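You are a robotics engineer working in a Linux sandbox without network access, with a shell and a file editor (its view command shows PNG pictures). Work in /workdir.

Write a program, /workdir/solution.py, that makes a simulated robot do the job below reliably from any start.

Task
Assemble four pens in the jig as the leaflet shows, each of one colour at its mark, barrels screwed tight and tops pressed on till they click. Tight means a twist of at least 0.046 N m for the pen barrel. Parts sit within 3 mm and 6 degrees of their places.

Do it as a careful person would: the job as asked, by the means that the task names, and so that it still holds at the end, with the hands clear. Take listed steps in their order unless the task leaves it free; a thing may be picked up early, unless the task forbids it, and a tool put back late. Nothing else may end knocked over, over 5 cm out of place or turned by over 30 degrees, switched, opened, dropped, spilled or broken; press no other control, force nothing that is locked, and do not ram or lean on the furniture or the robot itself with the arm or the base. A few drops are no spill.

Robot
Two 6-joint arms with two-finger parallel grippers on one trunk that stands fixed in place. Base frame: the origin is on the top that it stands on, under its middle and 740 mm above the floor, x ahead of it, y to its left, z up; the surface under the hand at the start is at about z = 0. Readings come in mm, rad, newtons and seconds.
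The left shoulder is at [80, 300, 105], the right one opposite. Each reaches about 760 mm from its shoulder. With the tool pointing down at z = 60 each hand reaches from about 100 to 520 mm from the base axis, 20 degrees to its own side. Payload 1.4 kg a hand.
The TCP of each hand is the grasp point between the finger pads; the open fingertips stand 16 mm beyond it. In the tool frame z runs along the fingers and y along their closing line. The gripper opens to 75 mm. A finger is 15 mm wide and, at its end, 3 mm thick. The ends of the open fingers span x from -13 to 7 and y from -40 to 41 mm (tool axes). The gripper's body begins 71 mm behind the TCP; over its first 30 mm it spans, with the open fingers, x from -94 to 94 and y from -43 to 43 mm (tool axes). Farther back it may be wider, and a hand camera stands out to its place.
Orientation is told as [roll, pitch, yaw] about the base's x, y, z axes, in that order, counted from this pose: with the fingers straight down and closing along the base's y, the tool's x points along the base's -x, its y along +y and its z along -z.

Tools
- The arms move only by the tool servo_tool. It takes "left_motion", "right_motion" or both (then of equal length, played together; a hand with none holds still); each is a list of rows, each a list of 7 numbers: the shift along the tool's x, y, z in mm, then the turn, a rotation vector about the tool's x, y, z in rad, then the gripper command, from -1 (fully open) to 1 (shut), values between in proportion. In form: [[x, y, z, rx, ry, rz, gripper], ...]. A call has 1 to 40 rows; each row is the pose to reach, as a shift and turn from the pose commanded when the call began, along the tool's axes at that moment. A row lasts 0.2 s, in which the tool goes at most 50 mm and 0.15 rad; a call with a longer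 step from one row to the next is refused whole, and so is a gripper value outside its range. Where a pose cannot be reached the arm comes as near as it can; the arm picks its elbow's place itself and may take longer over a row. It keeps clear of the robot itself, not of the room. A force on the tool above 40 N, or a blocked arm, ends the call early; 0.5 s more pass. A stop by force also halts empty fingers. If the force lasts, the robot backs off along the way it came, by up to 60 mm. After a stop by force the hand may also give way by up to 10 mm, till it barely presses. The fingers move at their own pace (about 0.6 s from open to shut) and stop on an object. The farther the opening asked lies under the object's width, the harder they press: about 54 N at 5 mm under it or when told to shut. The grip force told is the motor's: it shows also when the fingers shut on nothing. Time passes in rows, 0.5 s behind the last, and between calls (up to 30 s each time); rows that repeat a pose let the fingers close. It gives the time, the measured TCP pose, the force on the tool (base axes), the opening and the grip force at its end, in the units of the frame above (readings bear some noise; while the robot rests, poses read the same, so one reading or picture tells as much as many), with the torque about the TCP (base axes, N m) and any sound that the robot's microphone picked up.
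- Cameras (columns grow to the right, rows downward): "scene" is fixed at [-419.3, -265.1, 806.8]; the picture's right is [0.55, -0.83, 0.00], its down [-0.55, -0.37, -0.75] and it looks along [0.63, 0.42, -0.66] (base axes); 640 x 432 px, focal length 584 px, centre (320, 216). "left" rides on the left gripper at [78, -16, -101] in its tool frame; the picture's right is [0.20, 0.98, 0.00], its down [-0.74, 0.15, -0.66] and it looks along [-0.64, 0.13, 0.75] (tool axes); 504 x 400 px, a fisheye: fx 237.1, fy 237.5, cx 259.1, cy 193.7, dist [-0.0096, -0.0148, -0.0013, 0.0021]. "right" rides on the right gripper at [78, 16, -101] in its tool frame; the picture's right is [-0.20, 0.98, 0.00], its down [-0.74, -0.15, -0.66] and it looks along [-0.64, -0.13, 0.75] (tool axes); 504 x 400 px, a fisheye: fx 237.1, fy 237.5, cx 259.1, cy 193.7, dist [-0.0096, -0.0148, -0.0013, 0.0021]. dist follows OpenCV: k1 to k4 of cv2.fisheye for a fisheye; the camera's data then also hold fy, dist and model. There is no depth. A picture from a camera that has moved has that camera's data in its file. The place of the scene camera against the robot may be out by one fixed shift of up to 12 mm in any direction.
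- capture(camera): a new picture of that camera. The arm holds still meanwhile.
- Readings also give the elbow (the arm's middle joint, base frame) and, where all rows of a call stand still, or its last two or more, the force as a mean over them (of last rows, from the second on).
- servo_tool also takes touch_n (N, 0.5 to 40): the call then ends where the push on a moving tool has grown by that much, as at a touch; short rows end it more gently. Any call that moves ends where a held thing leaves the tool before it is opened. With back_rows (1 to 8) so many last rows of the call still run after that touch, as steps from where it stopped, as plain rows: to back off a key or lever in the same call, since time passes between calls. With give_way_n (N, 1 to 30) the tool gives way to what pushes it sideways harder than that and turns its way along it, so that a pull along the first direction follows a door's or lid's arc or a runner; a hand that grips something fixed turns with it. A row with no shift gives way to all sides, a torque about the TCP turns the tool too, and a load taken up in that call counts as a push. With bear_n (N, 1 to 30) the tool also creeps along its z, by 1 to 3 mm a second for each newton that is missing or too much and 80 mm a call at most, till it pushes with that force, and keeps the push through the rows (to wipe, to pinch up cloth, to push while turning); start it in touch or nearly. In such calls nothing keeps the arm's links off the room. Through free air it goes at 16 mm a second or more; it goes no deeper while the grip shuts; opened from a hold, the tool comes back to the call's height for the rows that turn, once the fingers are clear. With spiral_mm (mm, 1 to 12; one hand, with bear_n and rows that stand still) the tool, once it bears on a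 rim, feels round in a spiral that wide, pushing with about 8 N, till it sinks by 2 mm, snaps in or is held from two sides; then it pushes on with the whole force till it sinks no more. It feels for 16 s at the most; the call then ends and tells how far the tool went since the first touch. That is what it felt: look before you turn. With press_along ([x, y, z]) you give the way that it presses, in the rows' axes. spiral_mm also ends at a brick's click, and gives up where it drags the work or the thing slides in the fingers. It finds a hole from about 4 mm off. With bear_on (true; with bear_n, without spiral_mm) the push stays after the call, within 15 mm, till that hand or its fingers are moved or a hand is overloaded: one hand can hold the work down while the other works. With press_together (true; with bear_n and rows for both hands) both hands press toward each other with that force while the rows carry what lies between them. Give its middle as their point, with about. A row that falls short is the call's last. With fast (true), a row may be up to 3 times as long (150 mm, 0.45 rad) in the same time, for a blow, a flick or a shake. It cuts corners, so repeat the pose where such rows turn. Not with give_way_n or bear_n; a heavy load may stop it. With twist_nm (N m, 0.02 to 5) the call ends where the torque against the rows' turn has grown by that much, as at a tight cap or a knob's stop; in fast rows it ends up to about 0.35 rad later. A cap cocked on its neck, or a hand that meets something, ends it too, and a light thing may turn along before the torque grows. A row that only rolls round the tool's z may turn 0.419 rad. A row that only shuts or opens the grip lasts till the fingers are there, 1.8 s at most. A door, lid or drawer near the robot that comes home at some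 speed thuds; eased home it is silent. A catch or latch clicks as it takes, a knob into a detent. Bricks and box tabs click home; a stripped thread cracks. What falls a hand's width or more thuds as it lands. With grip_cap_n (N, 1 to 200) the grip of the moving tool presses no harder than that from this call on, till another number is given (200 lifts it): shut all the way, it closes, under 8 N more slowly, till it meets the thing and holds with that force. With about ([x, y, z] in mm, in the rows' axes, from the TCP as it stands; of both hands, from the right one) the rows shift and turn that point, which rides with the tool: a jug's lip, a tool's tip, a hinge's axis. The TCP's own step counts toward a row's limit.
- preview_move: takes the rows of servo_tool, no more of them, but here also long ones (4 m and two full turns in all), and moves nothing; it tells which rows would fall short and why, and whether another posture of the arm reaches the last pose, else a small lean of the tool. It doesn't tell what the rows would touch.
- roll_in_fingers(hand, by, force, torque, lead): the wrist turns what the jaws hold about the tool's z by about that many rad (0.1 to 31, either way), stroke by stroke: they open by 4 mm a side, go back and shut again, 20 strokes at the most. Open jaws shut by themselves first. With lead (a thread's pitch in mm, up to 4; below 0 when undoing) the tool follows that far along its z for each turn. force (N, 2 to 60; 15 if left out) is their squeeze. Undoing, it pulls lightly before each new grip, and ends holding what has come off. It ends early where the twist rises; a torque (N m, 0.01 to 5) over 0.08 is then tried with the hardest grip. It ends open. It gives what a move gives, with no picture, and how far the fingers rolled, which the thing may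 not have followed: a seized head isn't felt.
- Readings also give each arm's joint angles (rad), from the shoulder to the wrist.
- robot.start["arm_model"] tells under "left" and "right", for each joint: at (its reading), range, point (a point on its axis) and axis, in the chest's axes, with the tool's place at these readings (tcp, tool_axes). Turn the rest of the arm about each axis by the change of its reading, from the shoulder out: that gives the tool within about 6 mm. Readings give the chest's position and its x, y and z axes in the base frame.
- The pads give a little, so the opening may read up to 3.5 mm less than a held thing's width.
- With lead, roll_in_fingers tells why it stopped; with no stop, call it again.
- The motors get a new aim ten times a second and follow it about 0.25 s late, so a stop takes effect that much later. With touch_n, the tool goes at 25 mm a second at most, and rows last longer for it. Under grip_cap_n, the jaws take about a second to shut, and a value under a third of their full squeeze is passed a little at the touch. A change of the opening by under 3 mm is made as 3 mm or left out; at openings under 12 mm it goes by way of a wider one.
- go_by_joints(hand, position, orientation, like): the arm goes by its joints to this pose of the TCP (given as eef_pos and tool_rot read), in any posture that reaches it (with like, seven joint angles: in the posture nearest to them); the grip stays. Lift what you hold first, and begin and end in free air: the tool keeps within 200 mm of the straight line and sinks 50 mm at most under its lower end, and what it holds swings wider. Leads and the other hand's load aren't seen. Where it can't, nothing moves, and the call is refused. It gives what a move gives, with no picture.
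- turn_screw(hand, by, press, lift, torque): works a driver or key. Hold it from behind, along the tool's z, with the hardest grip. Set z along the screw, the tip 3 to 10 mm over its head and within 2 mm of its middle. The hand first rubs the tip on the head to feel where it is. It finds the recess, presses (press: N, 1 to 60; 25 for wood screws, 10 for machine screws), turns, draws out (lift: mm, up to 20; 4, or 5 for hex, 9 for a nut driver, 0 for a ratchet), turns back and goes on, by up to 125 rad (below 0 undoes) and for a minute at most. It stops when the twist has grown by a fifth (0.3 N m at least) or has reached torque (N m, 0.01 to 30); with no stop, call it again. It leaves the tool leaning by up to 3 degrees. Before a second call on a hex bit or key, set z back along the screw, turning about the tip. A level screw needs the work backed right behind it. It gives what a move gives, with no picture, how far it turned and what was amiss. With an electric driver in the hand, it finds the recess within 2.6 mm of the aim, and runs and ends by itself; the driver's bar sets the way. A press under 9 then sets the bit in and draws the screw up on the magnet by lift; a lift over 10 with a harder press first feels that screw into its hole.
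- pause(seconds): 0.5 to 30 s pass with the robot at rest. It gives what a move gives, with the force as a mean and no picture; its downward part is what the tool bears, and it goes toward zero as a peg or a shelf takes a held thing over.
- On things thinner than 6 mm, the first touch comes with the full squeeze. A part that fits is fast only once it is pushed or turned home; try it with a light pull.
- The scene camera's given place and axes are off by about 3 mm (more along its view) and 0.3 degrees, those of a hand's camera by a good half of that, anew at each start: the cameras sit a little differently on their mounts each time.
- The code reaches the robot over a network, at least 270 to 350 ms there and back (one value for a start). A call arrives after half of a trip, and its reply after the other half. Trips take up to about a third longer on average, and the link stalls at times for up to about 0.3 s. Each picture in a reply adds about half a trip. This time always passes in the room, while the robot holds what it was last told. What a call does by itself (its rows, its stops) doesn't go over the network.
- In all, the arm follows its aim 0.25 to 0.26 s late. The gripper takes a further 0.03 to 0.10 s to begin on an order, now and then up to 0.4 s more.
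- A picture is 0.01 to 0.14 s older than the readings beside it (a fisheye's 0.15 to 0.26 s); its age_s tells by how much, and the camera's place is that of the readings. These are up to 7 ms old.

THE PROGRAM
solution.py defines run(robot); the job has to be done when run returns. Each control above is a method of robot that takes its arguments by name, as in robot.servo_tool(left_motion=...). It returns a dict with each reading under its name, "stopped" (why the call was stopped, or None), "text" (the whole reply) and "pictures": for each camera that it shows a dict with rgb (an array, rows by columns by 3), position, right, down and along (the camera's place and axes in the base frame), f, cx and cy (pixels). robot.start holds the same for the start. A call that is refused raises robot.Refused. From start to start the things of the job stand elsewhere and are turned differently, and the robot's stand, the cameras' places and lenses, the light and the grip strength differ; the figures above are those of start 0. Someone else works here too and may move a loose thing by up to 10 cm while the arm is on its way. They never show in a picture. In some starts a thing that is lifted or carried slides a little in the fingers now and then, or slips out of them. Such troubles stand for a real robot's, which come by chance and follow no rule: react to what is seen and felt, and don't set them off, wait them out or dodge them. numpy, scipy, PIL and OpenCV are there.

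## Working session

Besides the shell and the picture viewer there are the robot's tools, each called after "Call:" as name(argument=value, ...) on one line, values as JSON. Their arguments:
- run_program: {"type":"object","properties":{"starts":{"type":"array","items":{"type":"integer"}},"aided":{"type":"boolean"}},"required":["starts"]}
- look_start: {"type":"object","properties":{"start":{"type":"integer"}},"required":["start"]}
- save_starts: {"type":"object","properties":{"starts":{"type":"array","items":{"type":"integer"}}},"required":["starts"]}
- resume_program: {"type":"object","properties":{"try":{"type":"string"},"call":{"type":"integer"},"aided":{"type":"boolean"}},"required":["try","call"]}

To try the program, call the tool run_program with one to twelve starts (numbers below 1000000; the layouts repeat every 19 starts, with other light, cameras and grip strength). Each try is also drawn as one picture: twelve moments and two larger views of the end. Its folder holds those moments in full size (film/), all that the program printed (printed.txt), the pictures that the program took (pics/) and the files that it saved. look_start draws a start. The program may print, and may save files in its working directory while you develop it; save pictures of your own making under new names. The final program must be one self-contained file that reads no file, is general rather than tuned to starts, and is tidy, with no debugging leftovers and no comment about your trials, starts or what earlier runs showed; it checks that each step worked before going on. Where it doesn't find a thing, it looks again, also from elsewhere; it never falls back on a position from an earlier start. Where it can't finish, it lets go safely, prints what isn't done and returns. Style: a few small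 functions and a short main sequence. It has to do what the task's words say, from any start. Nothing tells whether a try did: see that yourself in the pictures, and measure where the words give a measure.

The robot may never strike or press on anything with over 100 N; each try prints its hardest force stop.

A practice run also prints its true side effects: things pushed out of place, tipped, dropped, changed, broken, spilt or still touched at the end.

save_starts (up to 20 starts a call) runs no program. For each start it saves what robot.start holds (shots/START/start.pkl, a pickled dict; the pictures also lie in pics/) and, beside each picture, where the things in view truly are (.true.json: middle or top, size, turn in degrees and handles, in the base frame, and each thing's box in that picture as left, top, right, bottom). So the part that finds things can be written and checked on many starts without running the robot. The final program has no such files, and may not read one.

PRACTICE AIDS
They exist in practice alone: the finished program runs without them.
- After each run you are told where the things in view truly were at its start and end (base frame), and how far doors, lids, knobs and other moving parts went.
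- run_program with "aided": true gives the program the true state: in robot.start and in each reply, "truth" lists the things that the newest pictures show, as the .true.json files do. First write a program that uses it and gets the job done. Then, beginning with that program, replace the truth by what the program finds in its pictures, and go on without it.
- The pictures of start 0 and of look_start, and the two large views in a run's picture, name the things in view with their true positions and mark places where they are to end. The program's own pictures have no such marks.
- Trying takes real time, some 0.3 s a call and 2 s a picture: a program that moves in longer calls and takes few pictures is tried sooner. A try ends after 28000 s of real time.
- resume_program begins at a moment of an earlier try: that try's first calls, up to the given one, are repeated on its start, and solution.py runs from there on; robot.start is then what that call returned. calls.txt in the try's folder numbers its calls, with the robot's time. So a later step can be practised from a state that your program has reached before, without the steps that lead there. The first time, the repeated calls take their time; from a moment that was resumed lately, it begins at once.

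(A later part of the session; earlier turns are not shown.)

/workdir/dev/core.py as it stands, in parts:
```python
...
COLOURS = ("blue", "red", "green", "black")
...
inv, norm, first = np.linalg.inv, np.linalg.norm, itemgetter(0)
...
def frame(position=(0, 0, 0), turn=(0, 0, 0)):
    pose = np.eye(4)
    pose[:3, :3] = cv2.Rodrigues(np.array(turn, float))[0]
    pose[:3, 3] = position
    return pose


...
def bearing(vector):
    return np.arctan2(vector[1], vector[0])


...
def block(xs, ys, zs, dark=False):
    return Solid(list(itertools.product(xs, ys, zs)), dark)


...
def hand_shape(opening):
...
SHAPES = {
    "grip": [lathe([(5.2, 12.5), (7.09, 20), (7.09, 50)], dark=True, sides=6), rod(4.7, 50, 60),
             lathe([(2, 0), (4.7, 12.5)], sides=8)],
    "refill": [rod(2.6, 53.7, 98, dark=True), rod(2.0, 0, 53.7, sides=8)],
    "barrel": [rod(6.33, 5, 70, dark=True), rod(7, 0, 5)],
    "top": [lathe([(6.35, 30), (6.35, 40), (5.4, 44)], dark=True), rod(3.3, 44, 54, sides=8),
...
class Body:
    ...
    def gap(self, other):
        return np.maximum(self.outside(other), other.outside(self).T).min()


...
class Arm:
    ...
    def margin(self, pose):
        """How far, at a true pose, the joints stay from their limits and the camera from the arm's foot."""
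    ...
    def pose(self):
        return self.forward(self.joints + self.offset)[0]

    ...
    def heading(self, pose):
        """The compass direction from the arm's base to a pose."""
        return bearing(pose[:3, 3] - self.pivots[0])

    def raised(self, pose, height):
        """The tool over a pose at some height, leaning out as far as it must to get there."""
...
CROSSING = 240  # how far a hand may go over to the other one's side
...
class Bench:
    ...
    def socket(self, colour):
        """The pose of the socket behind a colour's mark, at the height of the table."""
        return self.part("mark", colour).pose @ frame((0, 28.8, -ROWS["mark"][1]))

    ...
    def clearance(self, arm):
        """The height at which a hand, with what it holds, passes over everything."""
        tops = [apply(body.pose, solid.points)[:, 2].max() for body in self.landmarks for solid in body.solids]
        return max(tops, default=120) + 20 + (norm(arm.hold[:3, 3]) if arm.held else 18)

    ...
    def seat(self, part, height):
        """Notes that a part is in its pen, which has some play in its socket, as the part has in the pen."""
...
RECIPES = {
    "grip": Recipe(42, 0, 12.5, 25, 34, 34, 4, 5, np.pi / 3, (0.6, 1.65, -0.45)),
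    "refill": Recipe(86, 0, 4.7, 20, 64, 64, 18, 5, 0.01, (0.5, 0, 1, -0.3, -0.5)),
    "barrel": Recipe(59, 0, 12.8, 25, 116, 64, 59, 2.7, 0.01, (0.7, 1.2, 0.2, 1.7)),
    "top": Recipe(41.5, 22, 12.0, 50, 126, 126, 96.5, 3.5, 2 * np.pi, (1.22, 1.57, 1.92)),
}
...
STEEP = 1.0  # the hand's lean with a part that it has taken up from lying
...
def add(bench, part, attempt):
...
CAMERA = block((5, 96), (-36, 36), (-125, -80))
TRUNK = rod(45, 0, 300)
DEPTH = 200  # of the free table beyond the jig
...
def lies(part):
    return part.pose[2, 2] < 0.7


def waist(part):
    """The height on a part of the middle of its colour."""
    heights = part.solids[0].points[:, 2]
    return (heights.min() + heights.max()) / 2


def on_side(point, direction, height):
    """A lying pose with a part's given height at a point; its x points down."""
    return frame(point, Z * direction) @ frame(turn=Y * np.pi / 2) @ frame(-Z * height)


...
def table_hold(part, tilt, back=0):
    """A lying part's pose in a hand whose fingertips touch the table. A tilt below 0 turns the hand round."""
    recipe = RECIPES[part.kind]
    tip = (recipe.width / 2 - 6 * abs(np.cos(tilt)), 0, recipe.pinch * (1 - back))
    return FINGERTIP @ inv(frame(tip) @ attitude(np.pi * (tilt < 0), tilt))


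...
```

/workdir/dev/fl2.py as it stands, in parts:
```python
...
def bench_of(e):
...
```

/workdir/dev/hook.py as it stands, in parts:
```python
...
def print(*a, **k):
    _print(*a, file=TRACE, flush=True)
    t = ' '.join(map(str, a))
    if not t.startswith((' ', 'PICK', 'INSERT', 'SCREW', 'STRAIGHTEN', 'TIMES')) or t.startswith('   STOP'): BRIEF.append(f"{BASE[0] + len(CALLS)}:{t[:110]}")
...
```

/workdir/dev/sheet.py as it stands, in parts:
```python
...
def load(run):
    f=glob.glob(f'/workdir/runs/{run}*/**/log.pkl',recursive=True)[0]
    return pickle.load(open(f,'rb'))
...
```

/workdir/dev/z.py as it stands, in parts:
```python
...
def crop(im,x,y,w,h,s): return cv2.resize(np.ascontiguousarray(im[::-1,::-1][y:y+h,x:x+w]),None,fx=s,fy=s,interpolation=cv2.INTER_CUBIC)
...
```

```bash
cd /workdir/runs; for d in 029_*; do echo "== $d"; grep -E "DROP|truth \[|spot|GRAB|PUT|got|OK|FAILED|CRASH|Error" $d/trace.txt | cut -c1-220; done
```

```text
== 029_start0
DROP blue grip [242. 102. 173.]
   truth [([290.0, 146.0, 6.0], -81.0, 90), ([205.0, 205.0, 33.0], -80.0, 0), ([355.0, 205.0, 33.0], -70.0, 0), ([255.0, 205.0, 33.0], -60.0, 0)]
  spot 1 0.87 [302.6 142.7   6.8] dir -171 tilt 89
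  spot 3 0.9 [302.6 142.9   7.7] dir -171 tilt 87
FAILED blue grip
  lower 25 got 25.3 off [0.27 0.22] F [-1.6, 1.3, -1.3] w 12.2
  lower 18 got 18.0 off [0.43 0.18] F [0.1, -1.0, 0.8] w 12.2
  lower 0 got 5.6 off [0.01 0.19] F [-0.5, 0.3, 3.1] w 12.2
DROP red refill [309. 118. 217.]
   truth [([254.0, 264.0, 52.0], -90.0, 1), ([296.0, 165.0, 3.0], 85.0, 90), ([204.0, 264.0, 52.0], -90.0, 1), ([304.0, 264.0, 52.0], -90.0, 1)]
  spot 1 0.95 [257.4 167.5   4.6] dir -6 tilt 90
  spot 3 0.9 [311.4 162.7   2.5] dir 174 tilt 90
FAILED red refill
  lower 25 got 22.5 off [0.04 1.11] F [3.6, -4.6, 1.5] w 12.1
  lower 18 got 16.3 off [-0.31  0.59] F [-1.0, -0.3, -1.5] w 12.1
  lower 0 got 5.1 off [-0.98 -0.33] F [-0.2, 0.6, 1.3] w 12.1
  lower 55 got 51.4 off [-0.95 -0.02] F [3.7, -5.1, 3.3] w 4.7
  lower 32 got 29.4 off [-1.1   0.43] F [1.1, -2.4, 0.5] w 4.7
  lower 14 got 16.9 off [-0.97  0.32] F [-2.2, 3.0, -1.0] w 4.7
DROP black barrel [235. -79. 205.]
   truth [([355.0, -160.0, 38.0], -90.0, 0), ([255.0, -160.0, 38.0], -90.0, 0), ([305.0, -160.0, 38.0], -90.0, 0), ([216.0, -115.0, 35.0], -83.0, 0)]
  spot 1 0.77 [ 226.3 -117.3   37.2] dir -18 tilt 0
  spot 3 0.81 [ 226.8 -117.4   35.4] dir 4 tilt 1
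  lower 107 got 105.9 off [1.77 0.25] F [0.7, 2.6, 0.4] w 12.6
  lower 78 got 77.5 off [ 1.41 -0.85] F [1.3, 0.9, -0.7] w 12.6
  lower 55 got 59.2 off [-0.35 -0.93] F [-0.2, 0.5, 4.4] w 12.6
  lower 55 got 59.3 off [-0.17 -0.83] F [0.2, 1.0, 1.2] w 12.6
OK black barrel
== 029_start10
DROP blue grip [197. 110. 170.]
   truth [([213.0, 108.0, 6.0], 106.0, 90), ([155.0, 205.0, 33.0], -80.0, 0), ([305.0, 205.0, 33.0], -70.0, 0), ([205.0, 205.0, 33.0], -60.0, 0)]
  spot 1 0.89 [222.9 103.5   4.5] dir -88 tilt 88
  spot 3 0.94 [222.5 103.8   5. ] dir -89 tilt 85
FAILED blue grip
  lower 25 got 21.3 off [-0.18  2.09] F [0.5, -1.6, -0.5] w 12.2
  lower 18 got 13.9 off [-0.03  0.59] F [-0.2, 0.7, -0.9] w 12.2
  lower 0 got 5.2 off [-0.01 -0.13] F [-0.8, 0.2, 1.6] w 12.2
DROP black refill [226. -18. 221.]
   truth [([204.0, 264.0, 52.0], -90.0, 1), ([304.0, 264.0, 52.0], -90.0, 1), ([154.0, 264.0, 52.0], -90.0, 1), ([217.0, 59.0, 6.0], -124.0, 85)]
  spot 1 0.5 [369.  -19.2  76.7] dir -101 tilt 1
  spot 3 0.31 [632.7 -25.8  31.1] dir -175 tilt 86
  spot 1 0.79 [  98.5 -181.8   81. ] dir 168 tilt 1
  spot 3 0.22 [ 445.4 -127.9   34.2] dir -103 tilt 91
  spot 1 0.64 [330.7 142.9  31.8] dir -178 tilt 89
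  spot 3 0.73 [227.7  57.7  10. ] dir 147 tilt 85
FAILED black refill
  lower 25 got 24.0 off [-0.35  0.16] F [-2.0, 2.6, -2.5] w 12.2
  lower 18 got 18.6 off [-0.36  0.18] F [-2.3, 4.7, -2.5] w 12.2
  lower 0 got 5.4 off [-0.35  0.37] F [-0.4, -0.4, 4.6] w 12.2
  lower 55 got 53.6 off [-0.75 -0.01] F [0.7, -0.7, -0.9] w 5.0
  lower 32 got 29.4 off [-0.46 -0.81] F [0.7, -2.7, -0.1] w 5.0
  lower 14 got 17.0 off [ 0.63 -1.41] F [-1.2, 1.7, 0.3] w 5.0
DROP green barrel [243. -83. 206.]
   truth [([305.0, -160.0, 38.0], -90.0, 0), ([205.0, -160.0, 38.0], -90.0, 0), ([253.0, -131.0, 35.0], -85.0, 0), ([155.0, -160.0, 38.0], -90.0, 0)]
  spot 1 0.79 [ 260.9 -132.3   37.3] dir -122 tilt 0
  spot 3 0.76 [ 262.1 -132.6   35.1] dir -46 tilt 0
  lower 107 got 105.5 off [ 0.78 -0.32] F [0.6, 2.0, 0.1] w 12.6
  lower 78 got 77.2 off [ 0.69 -0.23] F [0.7, 3.2, 0.6] w 12.6
  lower 55 got 63.8 off [ 0.11 -0.28] F [-1.0, -1.2, 4.7] w 12.6
  lower 55 got 59.2 off [-0.45  0.4 ] F [-0.9, 0.2, 1.6] w 12.5
  lower 55 got 59.3 off [-0.34  0.4 ] F [-0.9, -1.4, 1.4] w 12.5
OK green barrel
== 029_start12
DROP blue grip [294. 106. 170.]
   truth [([302.0, 169.0, 6.0], 87.0, 90), ([255.0, 205.0, 33.0], -80.0, 0), ([405.0, 205.0, 33.0], -70.0, 0), ([305.0, 205.0, 33.0], -60.0, 0)]
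  spot 1 0.85 [306.5 163.    7.6] dir 174 tilt 89
  spot 3 0.86 [305.5 163.4   9.9] dir 174 tilt 85
FAILED blue grip
  lower 25 got 24.5 off [-0.19  0.79] F [-0.2, -0.5, -0.7] w 12.9
  lower 18 got 19.4 off [0.22 0.64] F [1.1, -2.4, 0.3] w 12.9
  lower 0 got 5.1 off [ 0.37 -0.54] F [0.7, 1.1, -0.3] w 12.0
DROP black refill [308. -32. 220.]
   truth [([304.0, 264.0, 52.0], -90.0, 1), ([404.0, 264.0, 52.0], -90.0, 1), ([254.0, 264.0, 52.0], -90.0, 1), ([362.0, 33.0, 3.0], -98.0, 90)]
  spot 1 0.57 [ 318.9 -197.8   33.1] dir 179 tilt 91
  spot 3 0.35 [ 503.9 -262.8   24.7] dir 71 tilt 89
  spot 1 0.56 [598.7 -56.   33.1] dir -175 tilt 91
  spot 3 0.51 [595.8 -57.4  34.3] dir -176 tilt 91
  spot 1 0.91 [367.9  25.    3.3] dir 171 tilt 90
  spot 3 0.92 [367.9  25.1   3.5] dir 171 tilt 90
FAILED black refill
  lower 25 got 23.9 off [-0.78  0.04] F [-2.3, 2.6, -2.4] w 12.3
  lower 18 got 18.1 off [-0.62  0.21] F [-1.8, 1.1, -1.8] w 12.3
  lower 0 got 6.2 off [-1.07 -0.34] F [1.7, -2.2, 3.3] w 12.3
  lower 55 got 52.1 off [-0.28  1.84] F [0.2, -1.3, -0.7] w 4.8
  lower 32 got 28.5 off [-0.53  1.63] F [1.6, -1.6, -1.2] w 4.8
  lower 14 got 16.3 off [-0.2   0.51] F [-1.3, 1.3, 0.1] w 4.8
DROP green barrel [333. -96. 206.]
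   truth [([405.0, -160.0, 38.0], -90.0, 0), ([305.0, -160.0, 38.0], -90.0, 0), ([373.0, -203.0, 15.0], -115.0, 104), ([255.0, -160.0, 38.0], -90.0, 0)]
  spot 1 0.87 [ 375.3 -211.8    8.4] dir -28 tilt 82
  spot 3 0.9 [ 374.7 -210.4   15. ] dir 153 tilt 102
FAILED green barrel
== 029_start2
DROP blue grip [330. 100. 169.]
   truth [([346.0, 103.0, 6.0], 16.0, 90), ([255.0, 155.0, 33.0], -80.0, 0), ([405.0, 155.0, 33.0], -70.0, 0), ([305.0, 155.0, 33.0], -60.0, 0)]
  spot 1 0.89 [353.  101.3   6.8] dir -176 tilt 88
  spot 3 0.91 [351.8 101.5   9. ] dir -177 tilt 87
FAILED blue grip
  lower 25 got 19.1 off [-1.    0.66] F [2.3, -3.8, -0.5] w 12.2
  lower 18 got 14.1 off [-0.47 -0.31] F [3.3, -2.6, 0.1] w 12.2
  lower 0 got 7.7 off [-0.76 -1.14] F [-1.1, 3.1, 1.9] w 12.2
DROP green refill [302.  97. 232.]
   truth [([304.0, 214.0, 52.0], -90.0, 1), ([404.0, 214.0, 52.0], -90.0, 1), ([249.0, 104.0, 3.0], 111.0, 90), ([354.0, 214.0, 52.0], -90.0, 1)]
  spot 1 0.95 [258.3 102.6   2.9] dir -159 tilt 90
  spot 3 0.95 [258.4 102.7   2.7] dir -159 tilt 90
  GRAB left 57.0 [71.88  0.   62.72] [258.4 102.7   2.7] dir -159 tilt 90
  GRAB left 57.0 [71.88  0.   62.72] [258.5 102.9   3.4] dir -159 tilt 90
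  got [71.16 -0.16 61.19] 4.8
  lower 55 got 55.8 off [-0.03  1.12] F [-1.7, 3.3, -1.2] w 4.8
  lower 32 got 31.4 off [-0.56  1.53] F [-0.1, -0.9, 0.7] w 4.8
  lower 14 got 14.9 off [ 0.91 -2.  ] F [-0.9, 2.3, -2.6] w 4.8
OK green refill
DROP green barrel [296. -77. 205.]
   truth [([405.0, -210.0, 38.0], -90.0, 0), ([305.0, -210.0, 38.0], -90.0, 0), ([351.0, -138.0, 7.0], -122.0, 90), ([255.0, -210.0, 38.0], -90.0, 0)]
  spot 1 0.92 [ 367.3 -144.9    4.8] dir 149 tilt 82
  spot 3 0.97 [ 359.  -139.9    6.8] dir -32 tilt 91
FAILED green barrel
== 029_start4
DROP red grip [280.  79. 182.]
   truth [([355.0, 155.0, 33.0], -90.0, 0), ([297.0, 109.0, 6.0], 61.0, 90), ([405.0, 155.0, 33.0], -70.0, 0), ([305.0, 155.0, 33.0], -60.0, 0)]
  spot 1 0.95 [302.1 115.5   5.3] dir -27 tilt 92
  spot 3 0.95 [300.4 115.6   8. ] dir -27 tilt 92
FAILED red grip
  lower 25 got 25.9 off [-0.26 -1.12] F [1.2, -3.8, 0.7] w 12.2
  lower 18 got 16.9 off [-0.43  0.97] F [1.5, -3.9, 1.4] w 12.2
  lower 0 got 5.0 off [-0.52  1.09] F [-5.2, 10.1, -2.8] w 12.2
DROP black refill [311. -76. 224.]
   truth [([304.0, 214.0, 52.0], -90.0, 1), ([404.0, 214.0, 52.0], -90.0, 1), ([254.0, 214.0, 52.0], -90.0, 1), ([342.0, 5.0, 3.0], 31.0, 90)]
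  spot 1 0.73 [348.1  13.9   2.1] dir 123 tilt 91
  spot 3 0.82 [347.6  12.5   4.2] dir 123 tilt 90
FAILED black refill
  lower 25 got 26.1 off [0.23 0.26] F [-2.3, 2.0, -1.4] w 12.8
  lower 18 got 19.1 off [-0.34  0.72] F [-2.9, 3.6, -1.9] w 12.8
  lower 0 got 9.4 off [-0.92 -0.49] F [-0.5, 0.7, 3.5] w 12.2
  lower 55 got 52.2 off [-0.43  1.33] F [0.4, -0.1, -0.7] w 4.6
  lower 32 got 27.6 off [-0.63  1.31] F [0.6, 0.3, -2.0] w 4.6
  lower 14 got 16.7 off [-1.38  1.99] F [-0.6, 1.8, 0.4] w 4.6
DROP blue barrel [362. -36. 206.]
   truth [([385.0, -98.0, 35.0], -82.0, 0), ([305.0, -210.0, 38.0], -90.0, 0), ([355.0, -210.0, 38.0], -90.0, 0), ([255.0, -210.0, 38.0], -90.0, 0)]
  spot 1 0.89 [390.7 -87.4  38.3] dir -165 tilt 0
  spot 3 0.9 [393.2 -87.9  35.1] dir -13 tilt 0
  lower 107 got 105.9 off [ 0.76 -0.22] F [0.3, 2.1, 0.4] w 12.5
  lower 78 got 75.4 off [ 1.38 -0.26] F [4.6, 6.6, 2.7] w 12.5
  lower 55 got 63.6 off [-0.07 -0.58] F [1.5, 1.5, 4.4] w 12.5
  lower 55 got 59.1 off [-0.2  -0.49] F [1.2, 2.1, 1.5] w 12.5
  lower 55 got 59.1 off [-0.1  -0.59] F [1.4, 2.6, 2.5] w 12.5
OK blue barrel
== 029_start6
DROP red grip [290. 172. 173.]
   truth [([355.0, 305.0, 33.0], -90.0, 0), ([274.0, 254.0, 6.0], 132.0, 90), ([405.0, 305.0, 33.0], -70.0, 0), ([305.0, 305.0, 33.0], -60.0, 0)]
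  spot 1 0.88 [284.  237.2   8.4] dir 38 tilt 91
  spot 3 0.91 [284.8 237.9   6.7] dir 38 tilt 91
FAILED red grip
  lower 25 got 23.6 off [-0.5   1.64] F [-1.4, 1.3, -2.1] w 12.0
  lower 18 got 17.3 off [-0.05  1.38] F [-2.1, 2.5, -1.5] w 12.0
  lower 0 got 5.3 off [0.25 0.47] F [-1.8, 2.8, 0.6] w 12.0
DROP black refill [276.  18. 219.]
   truth [([304.0, 364.0, 52.0], -90.0, 1), ([404.0, 364.0, 52.0], -90.0, 1), ([254.0, 364.0, 52.0], -90.0, 1), ([300.0, 69.0, 7.0], -67.0, 90)]
  spot 1 0.55 [251.8  34.    3.7] dir 19 tilt 90
  spot 3 0.61 [250.4  33.9   7.8] dir 19 tilt 91
FAILED black refill
  lower 25 got 25.5 off [0.86 0.17] F [-2.1, 1.0, -1.8] w 12.0
  lower 18 got 18.7 off [0.63 0.53] F [2.0, -2.0, -0.2] w 12.0
  lower 0 got 5.8 off [0.06 0.3 ] F [-0.1, 0.4, 3.2] w 12.0
  lower 55 got 54.2 off [ 0.07 -0.07] F [0.5, -0.7, -0.3] w 4.8
  lower 32 got 28.8 off [-0.3   0.55] F [0.1, -0.1, -1.3] w 4.8
  lower 14 got 17.0 off [-1.67  1.02] F [-2.2, 2.8, 0.6] w 4.8
DROP green barrel [335. -35. 209.]
   truth [([405.0, -60.0, 38.0], -90.0, 0), ([305.0, -60.0, 38.0], -90.0, 0), ([382.0, -68.0, 37.0], -106.0, 90), ([255.0, -60.0, 38.0], -90.0, 0)]
  spot 1 0.91 [378.  -91.2  34.5] dir -19 tilt 91
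  spot 3 0.94 [375.4 -90.3  37.1] dir -19 tilt 90
FAILED green barrel
```

```bash
cd /workdir/runs; sed -n '/SEARCH green refill/,/OK green refill/p' 029_start2/trace.txt | cut -c1-260
```

```text
SEARCH green refill call 122 robot 341.8 real 324
  look 28 call 125 sup 0/898 miss [ 12.59   6.75 -92.15] foot 138.3 lean [-0.05  0.03] off [ 11.  -0.  -9. -30.  24.  50.] sock  TRUE ([304.0, 214.0, 52.0], -90.0, 1, [3.0, 101.0])
  spot 1 0.95 [258.3 102.6   2.9] dir -159 tilt 90
  look 29 call 128 sup 0/732 miss [-71.93   4.22 -91.11] foot 138.3 lean [-0.05  0.03] off [  8.  -3.  -3. -34.  25.  49.] sock  TRUE ([304.0, 214.0, 52.0], -90.0, 1, [3.0, 101.0])
  look 30 call 131 sup 0/673 miss [-32.2   72.35 -90.17] foot 138.3 lean [-0.05  0.03] off [  8.   1.  -6. -31.  27.  50.] sock  TRUE ([304.0, 214.0, 52.0], -90.0, 1, [3.0, 101.0])
  spot 3 0.95 [258.4 102.7   2.7] dir -159 tilt 90
PICK_UP green refill call 131 robot None real 336
  GRAB left 57.0 [71.88  0.   62.72] [258.4 102.7   2.7] dir -159 tilt 90
  look 31 call 135 sup 41/455 miss [-24.53  -6.15  42.91] foot 2.6 lean [-0.93 -0.36] off [ 12.   6.  -0. -36.  28.  54.] sock  TRUE ([249.0, 104.0, 3.0], 111.0, 90, [-1.0, 7.0])
    settle [ 7.   -5.87 -0.29] [-20.19  24.54 -25.8   -9.71   8.68 -14.65]
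  look 32 call 137 sup 38/353 miss [-9.91 -8.14 13.38] foot 2.8 lean [-0.93 -0.37] off [ 11.   7.   3. -41.  33.  52.] sock  TRUE ([249.0, 104.0, 3.0], 111.0, 90, [-1.0, 7.0])
    settle [ 1.72 -2.16  1.65] [-0.92  1.32 -5.22 -2.71  9.42 -4.3 ]
  look 33 call 139 sup 57/379 miss [-8.09 -3.12 16.92] foot 3.2 lean [-0.93 -0.36] off [ 10.   8.   3. -43.  34.  53.] sock  TRUE ([249.0, 104.0, 3.0], 111.0, 90, [-1.0, 7.0])
    settle [0.44 0.82 0.51] [ 0.42 -3.59  4.93 -2.42  5.44 -0.9 ]
  look 34 call 141 sup 57/377 miss [-6.2   0.47 16.78] foot 3.5 lean [-0.93 -0.36] off [ 13.   9.   3. -42.  36.  57.] sock  TRUE ([249.0, 104.0, 3.0], 111.0, 90, [-1.0, 7.0])
    settle [ 0.14  0.55 -0.81] [ 0.28  1.5   3.75 -4.31  2.42  0.82]
  look 35 call 143 sup 57/378 miss [-6.5   0.55 15.45] foot 3.3 lean [-0.93 -0.36] off [ 11.   9.   4. -44.  38.  55.] sock  TRUE ([249.0, 104.0, 3.0], 111.0, 90, [-1.0, 7.0])
    settle [ 0.27 -0.9   1.07] [ 0.24 -1.6  -2.94  2.19  1.24 -4.34]
  look 36 call 145 sup 57/373 miss [-5.7  -1.11 17.96] foot 3.4 lean [-0.93 -0.36] off [ 12.   9.   3. -43.  36.  56.] sock  TRUE ([249.0, 104.0, 3.0], 111.0, 90, [-1.0, 7.0])
    settle [-0.2   1.15 -1.  ] [-0.19 -1.43  6.32 -4.72 -0.58  0.1 ]
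  look 37 call 147 sup 55/371 miss [-6.23  1.54 15.53] foot 3.1 lean [-0.93 -0.36] off [ 10.  10.   2. -41.  36.  57.] sock  TRUE ([249.0, 104.0, 3.0], 111.0, 90, [-1.0, 7.0])
    settle [-0.48 -1.09  1.52] [ 2.18 -2.74 -4.93  4.78 -0.63  4.9 ]
  look 38 call 149 sup 57/374 miss [-5.25 -1.47 18.58] foot 3.6 lean [-0.93 -0.36] off [ 10.   8.   2. -42.  34.  54.] sock  TRUE ([249.0, 104.0, 3.0], 111.0, 90, [-1.0, 7.0])
    settle [-0.52 -0.94  0.7 ] [ 1.17  0.26 -5.49  5.   -2.94  2.66]
  look 39 call 151 sup 57/372 miss [-5.03 -0.73 18.  ] foot 3.1 lean [-0.93 -0.36] off [ 12.  10.   3. -43.  35.  55.] sock  TRUE ([249.0, 104.0, 3.0], 111.0, 90, [-1.0, 7.0])
    settle [-0.62  1.19 -1.19] [ 0.79  1.61  3.54 -0.09 -2.1   0.69]
  look 40 call 153 sup 56/370 miss [-5.68  1.79 15.22] foot 3.3 lean [-0.93 -0.36] off [ 10.   9.   4. -44.  36.  55.] sock  TRUE ([249.0, 104.0, 3.0], 111.0, 90, [-1.0, 7.0])
    settle [-0.13 -1.3   0.21] [ 1.13 -0.55 -1.54 -3.32 -0.37  1.31]
  look 41 call 155 sup 57/373 miss [-4.81 -1.57 17.74] foot 3.3 lean [-0.93 -0.36] off [ 13.   8.   4. -43.  35.  55.] sock  TRUE ([249.0, 104.0, 3.0], 111.0, 90, [-1.0, 7.0])
    settle [ 0.4   0.62 -0.64] [-2.88 -0.3   2.36 -2.62 -1.75 -2.49]
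green refill: the hand does not come to rest at it
  truth scene [('ink refill', [304.0, 214.0, 52.0], -90.0, 1), ('ink refill', [404.0, 214.0, 52.0], -90.0, 1), ('ink refill', [249.0, 104.0, 3.0], 111.0, 90), ('ink refill', [354.0, 214.0, 52.0], -90.0, 1)]
  truth left [('ink refill', [304.0, 214.0, 52.0], -90.0, 1), ('ink refill', [404.0, 214.0, 52.0], -90.0, 1), ('ink refill', [249.0, 104.0, 3.0], 111.0, 90), ('ink refill', [354.0, 214.0, 52.0], -90.0, 1)]
  truth right [('ink refill', [304.0, 214.0, 52.0], -90.0, 1), ('ink refill', [404.0, 214.0, 52.0], -90.0, 1), ('ink refill', [249.0, 104.0, 3.0], 111.0, 90), ('ink refill', [354.0, 214.0, 52.0], -90.0, 1)]
PICK_UP green refill call 159 robot None real 381
  GRAB left 57.0 [71.88  0.   62.72] [258.5 102.9   3.4] dir -159 tilt 90
  look 43 call 163 sup 58/465 miss [-23.31   2.15  45.48] foot 3.8 lean [-0.93 -0.36] off [ 11.   6.   1. -38.  29.  55.] sock  TRUE ([249.0, 104.0, 3.0], 111.0, 90, [-1.0, 7.0])
    settle [-0.01 -0.22 -1.39] [-2.11  5.91 -2.66 -0.86 -4.41  1.07]
  look 44 call 165 sup 59/375 miss [-5.22 -0.11 15.12] foot 4.0 lean [-0.93 -0.36] off [ 11.   6.   4. -42.  33.  54.] sock  TRUE ([249.0, 104.0, 3.0], 111.0, 90, [-1.0, 7.0])
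    settle [-0.06 -0.66  1.28] [ 1.26 -3.01 -2.31  3.08  1.04 -1.29]
  look 45 call 167 sup 57/372 miss [-5.68 -0.99 18.11] foot 4.1 lean [-0.93 -0.36] off [ 13.   9.   2. -41.  34.  56.] sock  TRUE ([249.0, 104.0, 3.0], 111.0, 90, [-1.0, 7.0])
    settle [-0.11  1.62 -1.92] [ 0.12  3.67  6.73 -4.91  1.37  0.68]
  look 46 call 169 sup 56/373 miss [-5.35  1.69 14.6 ] foot 4.0 lean [-0.93 -0.36] off [ 15.  10.   2. -42.  36.  57.] sock  TRUE ([249.0, 104.0, 3.0], 111.0, 90, [-1.0, 7.0])
    settle [0.48 0.37 0.34] [-0.31  2.34 -1.48  3.64  3.72 -1.17]
  look 47 call 171 sup 57/378 miss [-7.49  0.43 15.97] foot 4.0 lean [-0.93 -0.36] off [ 10.   8.   4. -44.  36.  54.] sock  TRUE ([249.0, 104.0, 3.0], 111.0, 90, [-1.0, 7.0])
    lift -15 [225.07  90.36   4.17] [0.25 0.22 4.21] [-0.5, 4.0, 2.2]
    grip (0, 20) 4.8 21.6
    lift 45 [225.75  88.11  47.59] [ 0.9  -1.99  2.62] [1.8, -2.7, -0.7]
  got [71.16 -0.16 61.19] 4.8
INSERT green refill call 174 robot 492.6 real 403
  look 48 call 179 sup 62/1071 miss [-3.07  5.66 17.29] lean [-0.01 -0.02] hold [-1.32  0.03  7.86] [-0.84 -0.  ] pen [-0.55  0.04] foot 81.3 TRUE ([277.0, -54.0, 133.0], -171.0, 2, [84.0, 182.0])
    settle [0.62 0.35 1.59] [-1.18 -2.47 -1.75  0.88  1.47 -0.02]
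  look 49 call 182 sup 71/1114 miss [ 1.22 -0.65  6.63] lean [-0.01  0.01] hold [-1.49  0.04  8.38] [-0.84 -0.  ] pen [-0.33  0.24] foot 70.6 TRUE ([281.0, -59.0, 123.0], -170.0, 1, [74.0, 172.0])
  lower 55 got 55.8 off [-0.03  1.12] F [-1.7, 3.3, -1.2] w 4.8
  lower 32 got 31.4 off [-0.56  1.53] F [-0.1, -0.9, 0.7] w 4.8
  lower 14 got 14.9 off [ 0.91 -2.  ] F [-0.9, 2.3, -2.6] w 4.8
    grip (36,) 36.0 0.0
    lift 30 [286.89 -60.5  130.97] [ 0.07 -1.92  1.62] [0.0, 0.8, -1.2]
  look 50 call 189 sup 102/1071 miss [-94.05 201.57  63.43] foot 18.0 lean [ 0.01 -0.  ] off [-24. -12.   3. -25. -34. -10.] sock [0.33 0.09] TRUE ([281.0, -58.0, 67.0], -170.0, 1, [18.0, 116.0])
  match [0.66 0.62 0.57 0.52 0.47 0.43 0.39 0.36 0.33 0.3  0.26 0.23]
OK green refill
```

```bash
cd /workdir/dev; cat > fl11.py <<'EOF'
from fl2 import *
def fails(run='029'):
    for d in sorted(glob.glob(f'/workdir/runs/{run}_*')):
        L=pickle.load(open(d+'/log.pkl','rb'))['log']
        for t in dict.fromkeys(e['tag'] for e in L if e['tag'].startswith('trouble')):
            e=[e for e in L if e['tag']==t][-1]; b=bench_of(e); _,colour,kind=t.split(); part=b.part(kind,colour)
            if lies(part): yield d.split('_')[-1],b,part
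def why(bench,arm,part,tool):
    far = block(bench.socket(part.colour)[0, 3] + DEPTH + np.array([0, 99]), (-999, 999), (0, 400))
    hand = Body("hand", "black", hand_shape(RECIPES[part.kind].width + 12) + [CAMERA], tool)
    around = [Body("trunk", "black", [TRUNK], np.eye(4)),Body("far", "black", [far], np.eye(4)), *bench.landmarks]
    if tool[1,3]*arm.outward<-CROSSING: return 'X'
    if arm.margin(tool)<=0.06: return 'm'
    for body in around:
        if body is not part and hand.gap(body)<=1+4*(body.kind not in('fixture','trunk','far')): return {'fixture':'F','trunk':'T','far':'W','mark':'K'}.get(body.kind,'p')
    if arm.margin(arm.raised(tool, bench.clearance(arm) + 60)) <= 0.03: return 'r'
    return '#'
if __name__=='__main__':
  for s,b,part in fails():
    msg=f"{s:8} {str(part):13} {part.point(waist(part))} dir {np.degrees(bearing(part.pose[:,2])):.0f} "
    for arm in b.arms:
        for side in (1,-1):
            msg+=f" {arm.side[0]}{side:+d} "+'/'.join(''.join(why(b,arm,part,part.pose@inv(table_hold(part,side*t,back))) for t in (1.0,1.3,1.57,1.85,2.15)) for back in (0,0.3,0.5))
    print(msg)
    middle = np.mean([b.socket(colour)[:3, 3] for colour in COLOURS], axis=0); msg='      '
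    for taker in b.arms:
      for depth, side in itertools.product((110, 135, 85), (0, 60, -60)):
        point = middle + (depth, side, RECIPES[part.kind].width / 2)
        place = on_side(point, taker.heading(frame(point)) + taker.outward * np.pi / 2, RECIPES[part.kind].pinch)
        laid = Body(part.kind, part.colour, part.solids, place)
        msg+=' '+('+' if all(laid.gap(body) > 10 for body in b.landmarks if body is not part) else '-')+why(b,taker,part,place @ inv(table_hold(part, STEEP)))+''.join(why(b,a,part,place @ inv(table_hold(part, sg*1.57,0.3))) for a in b.arms for sg in (1,-1))
    print(msg)
EOF
python3 fl11.py
```

```text
start0   blue grip     [301.35 142.71   7.74] dir -171  l+1 Fmmmm/mmmmm/mmmmm l-1 ###Fm/###Fm/###Wm r+1 mmmmm/mmmmm/mmmmm r-1 ##mmm/#mmmm/#mmmm
       +WW#Wm +W##mm +WW#Wm +WWWWm +WWWmm +WWWWm +W###m +W###m +W###m +WWmW# +WWmW# +WWmW# +WWmWW +mWmWm +WmmWW +W#m## +W#m## +W#m##
start0   red refill    [284.66 165.28   2.62] dir 174  l+1 mmmmm/mmmmm/mmmmm l-1 FFFFm/FFFFm/FFFWm r+1 FFmmm/FFmmm/FFmmm r-1 Fmmmm/Fmmmm/Fmmmm
       +W###m +W##mm +W###m +WWWWm +WWWmm +WWWWm -W###m +W###m +W#p#m +W#m## -m#m## +W#m## +WWmWW -mWmWm +WWmWW -W#m#p +W#m## +W#m##
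start10  blue grip     [222.57 102.54   5.15] dir -89  l+1 FFFFF/FFFFF/FFFFF l-1 mmmmm/mmmmF/mmmmF r+1 mmmmm/mmmmm/mmmmm r-1 FFFmm/FFFmm/FFmmm
       +WW#Wm +WW#Wm +WWWWm +WWWWm +WWWWm +WWWWm +W###m +W###m +W###m +WWmW# +WWmWW +WWmW# +WWmWW +WWmWW +WWmWW +W#m## +W#m## +W#m##
start10  black refill  [205.37  72.46  12.38] dir 147  l+1 mmmmm/mmmmm/mmmmm l-1 FFFFm/FFppm/F###m r+1 FFFFF/FFppp/FF### r-1 FFFFF/FFppp/F####
       +W###m +W###m +W###m +WWWWm +WWWWm +WWWWm -W###m +W###m -W#p#m -W#m## -W#m## +W#m## +WWmWW +WWmWW +WWmWW -W#m## -W#m#p +W#m##
start12  blue grip     [304.21 163.51   9.99] dir 174  l+1 mmmmm/mmmmm/mmmmm l-1 FFFFm/FFFFm/FFFFm r+1 FFmmm/FFmmm/Fmmmm r-1 Fmmmm/mmmmm/mmmmm
       +WW#Wm +W##mm +mW#Wm +WWWmm +WWWmm +mmmWm +W###m +W##mm +W###m +WWmW# +mWmmm +Wmm## +WWmWW +mWmmm +WmmWW +W#m## +m#m## +Wmm##
start12  black refill  [341.35  29.35   3.26] dir 171  l+1 mmmmm/mmmmm/mmmmm l-1 ####m/###mm/###mm r+1 FFmmm/FFmmm/Fmmmm r-1 ####m/###mm/###mm
       +W###m +W##mm +m#p#m +WWWWm +WWWmm +mmmWm +W###m +W##mm +W#p#m +W#m## +m#mmm +Wmm## +mWmWW +mWmmm +WmmWW -W#m## +m#m## +W#m##
start12  green barrel  [ 372.56 -209.34   14.49] dir 153  l+1 mmmmm/mmmmm/mmmmm l-1 Fmmmm/Fmmmm/Fmmmm r+1 Kmmmm/mmmmm/mmmmm r-1 FFFFW/FFFFW/FpFWW
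       -Wpppm -W##mm +mW#Wm -WWWmm -WWWmm +mmmWm -Wpppm -W##mm +W#p#m -WWmWp +mWmmm +Wmm## -WWmWW +mWmmm +WmmWW -Wpmpp +m#m## +W#m#p
start2   blue grip     [350.59 101.43   9.03] dir -177  l+1 mmmmm/mmmmm/mmmmm l-1 FF#pm/FF#Fm/FF#Wm r+1 mmmmm/mmmmm/mmmmm r-1 FFmmm/FFmmm/FFmmm
       +WW#Wm +WW#mm +mmmWm +mWWWm +WWWmm +mmmWm +W###m +W###m +mmm#m +WmmW# +WWmW# +Wmm## +WmmWW +mWmWW +WmmWW +W#m## +W#m## +Wmm##
start2   green refill  [233.41  93.26   3.54] dir -159  l+1 ####m/##Fmm/#FFmm l-1 ##FFF/#FFFF/FFFFF r+1 mmmmm/mmmmm/mmmmm r-1 ##Fmm/#FFmm/FFFmm
       +W###m +W###m +mmm#m +mWmWm +WWWmm +mmmWm -W#p#m +W###m +mmm#m +W#m## -W#m## +Wmm## +WmmWW -mWmWW +WmmWW +W#m## +W#m## +Wmm##
start2   green barrel  [ 361.08 -141.24    6.75] dir -32  l+1 mmmmp/mmmmp/mmmmp l-1 mmmmm/mmmmm/mmmmm r+1 mWFpp/WWFpp/WFppp r-1 mmmpp/mm#pp/mmppp
       +WWpWm +W##mm +mmmWm +mWmWm +WWWmm +mmmWm +Wpppm +W###m +mmm#m +Wmm## +WWmW# +Wmm## +WmmWW +mWmWW +WmmWW +W#m## +W#m## +Wmm#p
start4   red grip      [301.54 115.04   7.99] dir -27  l+1 m#FFF/mFFFF/mFFFF l-1 mmmmm/mmmmm/mmmmm r+1 mmFFF/mFFFF/mFFFF r-1 mFFFF/mFFFF/mFFFF
       +WW#Wm +WW#mm +mmmWm +mWWWm +WWWmm +mmmWm +W###m +W###m +m#m#m +WmmW# +WWmW# +Wmm## +WmmWW +mWmWm +WmmWW +W#m## +W#m## +Wmm##
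start4   black refill  [332.89  34.96   4.08] dir 123  l+1 mmmmm/mmmmm/mmmmm l-1 F###m/###mm/###mm r+1 mFF##/mF###/m#### r-1 m####/m####/#####
       +W###m +W###m +mmm#m +mWWWm +WWWmm +mmmWm -W###m +W###m +m#m#m +W#m## -W#m## +Wmm## +WmmWW +mWmWm +WmmWW +W#m## -W#m## +Wmm##
start6   red grip      [285.74 238.68   6.67] dir 38  l+1 FFFFF/FFFFF/FFFFF l-1 mmmFF/mmm#F/mmF#K r+1 XXXXX/XXmmF/mmmmF r-1 XXXXX/XXmmm/mmmmm
       +W##mm +W##mm +W##mm +WWWmm +WW#mm +WWWmm +W##mm +F##mm +W###m +mWmmm +mWmmm +mWmW# +mWmmm +mWmmm +mWmmm +m#mmm +m#mmm +W#m##
start6   black refill  [275.72  42.8    7.27] dir 19  l+1 FFFFF/FFFFF/FFFFK l-1 mFFFF/mFFFF/mFKKK r+1 mmFFF/mFFFF/mFFFK r-1 mmmmm/mmmmm/mmmmm
       +W##mm +W##mm +W#pmm +WWWmm +WW#mm +WWWmm +W##mm +F##mm +W###m +m#mmm +mWmmm +m#m## +mWmmm +mWmmm +mWmmm -m#mmm -m#mmm +W#m##
start6   green barrel  [377.8  -91.14  37.1 ] dir -19  l+1 mmmmF/mmmmF/mmmFF l-1 mmmmm/mmmmm/mmmmm r+1 mWWWF/mWWFF/mWFFF r-1 mmmmF/mmmFF/mmmFF
       +W##mm +W##mm +W##mm +WWWmm +WW#mm +WWWmm +W##mm +F#pmm +W###m +mWmmm +mWmmm +mWmWp +mWmmm +mWmmm +mWmmm +m#mmm +m#mmm +Wpmpp
```

View /workdir/start0/pics/000_scene.png

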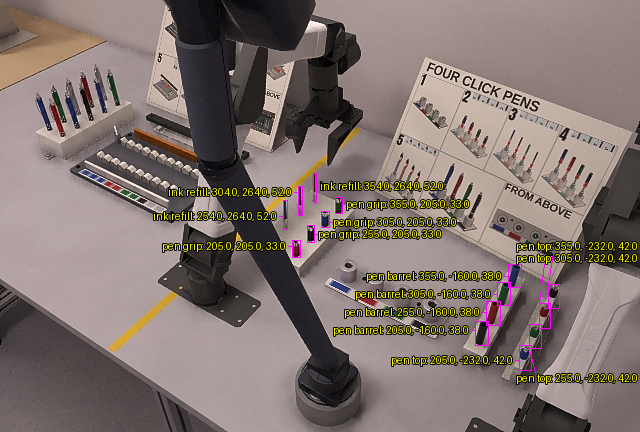

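```bash
cd /workdir; cat shots/0/pics/000_scene.true.json 2>/dev/null | python3 -c "
import json,sys
d=json.load(sys.stdin)
T=d if isinstance(d,list) else d.get('things',d)
for t in T: 
    if not any(k in t['name'] for k in ('grip','refill','barrel','pen top')): print(t)
" ; ls shots | head -30
```

```text
{'name': 'large thumb nut', 'centre': [280.0, 430.0, 16.0], 'size': [25.0, 25.0, 15.0], 'yaw': 90.0, 'tilt': 0, 'foot_top_z': [8.0, 23.0]}
0
1
10
11
12
13
14
15
16
17
18
2
22
29
3
4
5
6
7
8
9
```

```bash
cd /workdir/dev; cat > fl12.py <<'EOF'
from fl11 import *
seen=set()
for s,b,part in fails():
    key=tuple(((b.socket('blue')[:2,3]-(230,104))/50).round())
    if key in seen: continue
    seen.add(key)
    for p in b.bodies:
        if lies(p): p.missing=True
    for k in ('grip','refill'):
        for c in COLOURS: p=b.part(k,c); p.missing=False; b.seat(p,RECIPES[k].seat)
    part=Body('refill','red',SHAPES['refill'],np.eye(4))
    middle = np.mean([b.socket(colour)[:3, 3] for colour in COLOURS], axis=0)
    print(s,key)
    for depth in (-110,-80,60,85,110,140):
        msg=f'{depth:5d}'
        for taker in b.arms:
          for side in (-50,0,50):
            point=middle+(depth,side,2.4); msg+=' '
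            for h in range(-180,180,15):
                place=on_side(point,np.radians(h),86); laid=Body('refill','red',part.solids,place)
                w=why(b,taker,part,place@inv(table_hold(part,STEEP)))
                if w=='#' and not all(laid.gap(body)>8 for body in b.landmarks): w='-'
                msg+=w.replace('m','.')
        print(msg,flush=True)
EOF
time python3 fl12.py
```

```text
start0 (np.float64(0.0), np.float64(-0.0))
 -110 TTT........FFFFF......TT TTTT......FFFFFFF.....TT TTTTT##..FFFFFFFF.....-- ........FFFFFFF......... .........FFFFF.......... .........FFFF...........
  -80 TT-.........FFFF.......T TTT--......FFFFFF......T TTTT##....FFFFFFF......- TT......FFFFFF......#TTT TT......FFFFFF.......-rT TT.......FFFF.........rr
   60 FFFF..........W-#....... FFFFF.........W--#...... .FFFFF........WFFF...... .......FFFW.........FFFF F......#--W..........FFF F.......#-W...........FF
   85 .FFF..........WW##...... .FFFF.........WW##...... .FFFFF........WWFFF..... .......FFWW.........FFFF .......##WW..........FFF ........#W............FF
  110 .FFF...........WW#...... .FFFF..........WW#...... .FFFF.........WWWFF..... .......FWWW.........FFFF .......#WW...........FFF .......#WW............FF
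  140 .FFF...........WWW...... .FF#...........WWW...... .FFp#..........WWWF..... ......FWWW..........#pFF .......WWW...........#FF .......WWW............FF
start10 (np.float64(-1.0), np.float64(-0.0))
 -110 TTT........FFTTT......TT TTTT......TTFFFT......TT TTTTTTTTFFFFFFFFF....#-T TTT......FFFFTTT....TTTT TTT......TTTFFF.......TT TTT.......FFFF.........T
  -80 TTT........FFFFF......TT TTTT......FFFFFF......TT TTTTTT#.FFFFFFFFF.....-T TTT......FFFFFFF....TTTT TTT......FFFFF.......TTT TTT......FFFFF........-T
   60 FFFF.........WW-#....... FFFFF........WW--#...... FFFFFF......WWWFFF...... F......FFFWW........FFFF F.......--WW.........FFF F.......#-WW..........FF
   85 FFFF..........WWW....... FFFFF........WWWW#...... FFFFFF.......WWWWF...... F......FWWWW........FFFF F.......WWWW.........FFF F.......WWW...........FF
  110 FFFF..........WWW#...... .FFFF.........WWW#...... .FFFF#.......WWWWFF..... .......FWWW.........FFFF F......#WWW..........FFF F.......WWW...........FF
  140 .FFF..........WWWW...... .FF##.........WWWW...... .FFp#.........WWWWF..... .......WWWW.........#pFF .......WWWW..........#FF F.......WW............FF
start12 (np.float64(1.0), np.float64(-0.0))
 -110 TT-#........FFFFF......T TTT##......FFFFFF......T TTTT##....FFFFFFFF.....- TT......FFFFFFF....###TT TT......FFFFFF.......#-T TT.......FFFF.........--
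  -80 ----........FFFFF....... -----.......FFFFF....... ----##.....FFFFFFF...... --......FFFFFF.....##--- --......FFFFF........--- --......FFFF..........--
   60 .FFF...........-##...... .FFFF.........W--#...... .FFFF.........WFFFF..... .......FFFW.........FFFF .......#--W..........FFF .......##-............FF
   85 .FFF...........W##...... .FFF...........W##...... ..FFF..........WFFF..... .......FFW..........FFFF .......##W...........FFF .......##W............FF
  110 .FFF...........WW#...... ..FF...........WW##..... ..FFF..........WWFF..... ......FFWW..........FFFF .......#WW...........FFF .......#W.............FF
  140 ..F.............WW...... ..F#............WW#..... ..Fp#...........WWF..... ......FWW...........#pF. .......WW............#FF .......WW.............FF
start2 (np.float64(1.0), np.float64(-1.0))
 -110 ---..........ppp.......- TT-#........ppppp......T TTT##......pppFFF......T --.....FFppppppp.#####-- TT......pppppp......##TT TT......ppppp........#-T
  -80 ---..........pppp......- ----........ppppp......- ----#.......ppFFF....... --.....Fpppppp....###--- --......ppppp.......---- --......ppppp........---
   60 .pp............-##...... .ppp...........--#...... .pppp.........WFFF...... ......FFFFW........ppppp .......#--W.........pppp .......##-...........FFp
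   85 .pp............W##...... .ppp...........W##...... .pppp..........WFF...... ......FFFW.........ppppp .......##W..........pppp .......##W...........FFp
  110 .pp.............W#...... .ppp...........WW#...... .ppp...........WWFF..... ......FFWW..........ppp. .......#WW..........pppp .......#WW...........FFp
  140 .p..............WW...... .pp.............WW...... ..pp............WWF..... ......FWW...........#pp. ......#WW............#p. .......WW............FFp
start6 (np.float64(1.0), np.float64(2.0))
 -110 TTTT##.....FFFFFF......- ---#####FFFFFFFFF#.....- rrrr####FFFFFFFFrF#....- TT.......FFFF........#-- --.......FFFF.........-- --.......FFF...........-
  -80 -----F.....FFFFFFF.....- -----##F..FFFFFFFF.....- ----###FFFFFFFFFFFF....- --......FFFFF........--- --.......FFF..........-- --.......FF............-
   60 .FFFF.........W-##...... .FFFFF........W--#F..... ..FFFFF.......WFFFFF.... ........FF...........FFF F.......--.............F F.......#...............
   85 .FFFp..........W###..... ..FFFF.........W###..... ..FFFF#........WFFFF.... .......FFW............FF ........#..............F F.......#...............
  110 .FFFF..........WW##..... ..FFF#.........WW##..... ..FFF#.........WWFFF.... .......FW.............FF ........W..............F ........................
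  140 ..FFF...........WW#..... ..F##...........WW#..... ..F###..........WWFF.... .......WW.............FF .......W...............F ........................
real	0m48.833s
user	0m48.821s
sys	0m0.172s
```

```bash
cd /workdir; python3 - <<'EOF'
import json,numpy as np
c=json.load(open('start0/pics/000_scene.json')); print({k:v for k,v in c.items() if k!='things'})
P=np.array(c['position']);R=np.array([c['right'],c['down'],c['along']])
ray=lambda u,v:np.array([(u-c['cx'])/c['f'],(v-c['cy'])/c['f'],1])@R
bl=P+ray(376,182)*(-P[2]/ray(376,182)[2]); br=P+ray(560,272)*(-P[2]/ray(560,272)[2]); print(bl,br)
for (u,v),b in (((421,57),bl),((636,133),br)):
    r=ray(u,v); print(P+r*(b[1]-P[1])/r[1])
EOF
python3 - <<'EOF'
from PIL import Image
import glob
ims=[Image.open(f'/workdir/shots/{k}/pics/000_scene.png').crop((200,0,640,400)) for k in (2,3,6,12,13,9)]
S=Image.new('RGB',(440*3,800))
for k,i in enumerate(ims): S.paste(i,(440*(k%3),400*(k//3)))
S.save('/tmp/a.png')
EOF
```

```text
{'position': [-419.3, -265.1, 806.8], 'right': [0.5535, -0.8329, 0.0], 'down': [-0.5499, -0.3654, -0.7511], 'along': [0.6255, 0.4157, -0.6602], 'f': 584.1, 'cx': 320.0, 'cy': 216.0, 'age_s': 0.016}
[510.64612395 202.26598965   0.        ] [ 462.42124909 -222.74575807    0.        ]
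[677.38213511 202.26598965 232.90770921]
[2076.67881006 -222.74575807 -570.39871123]
```

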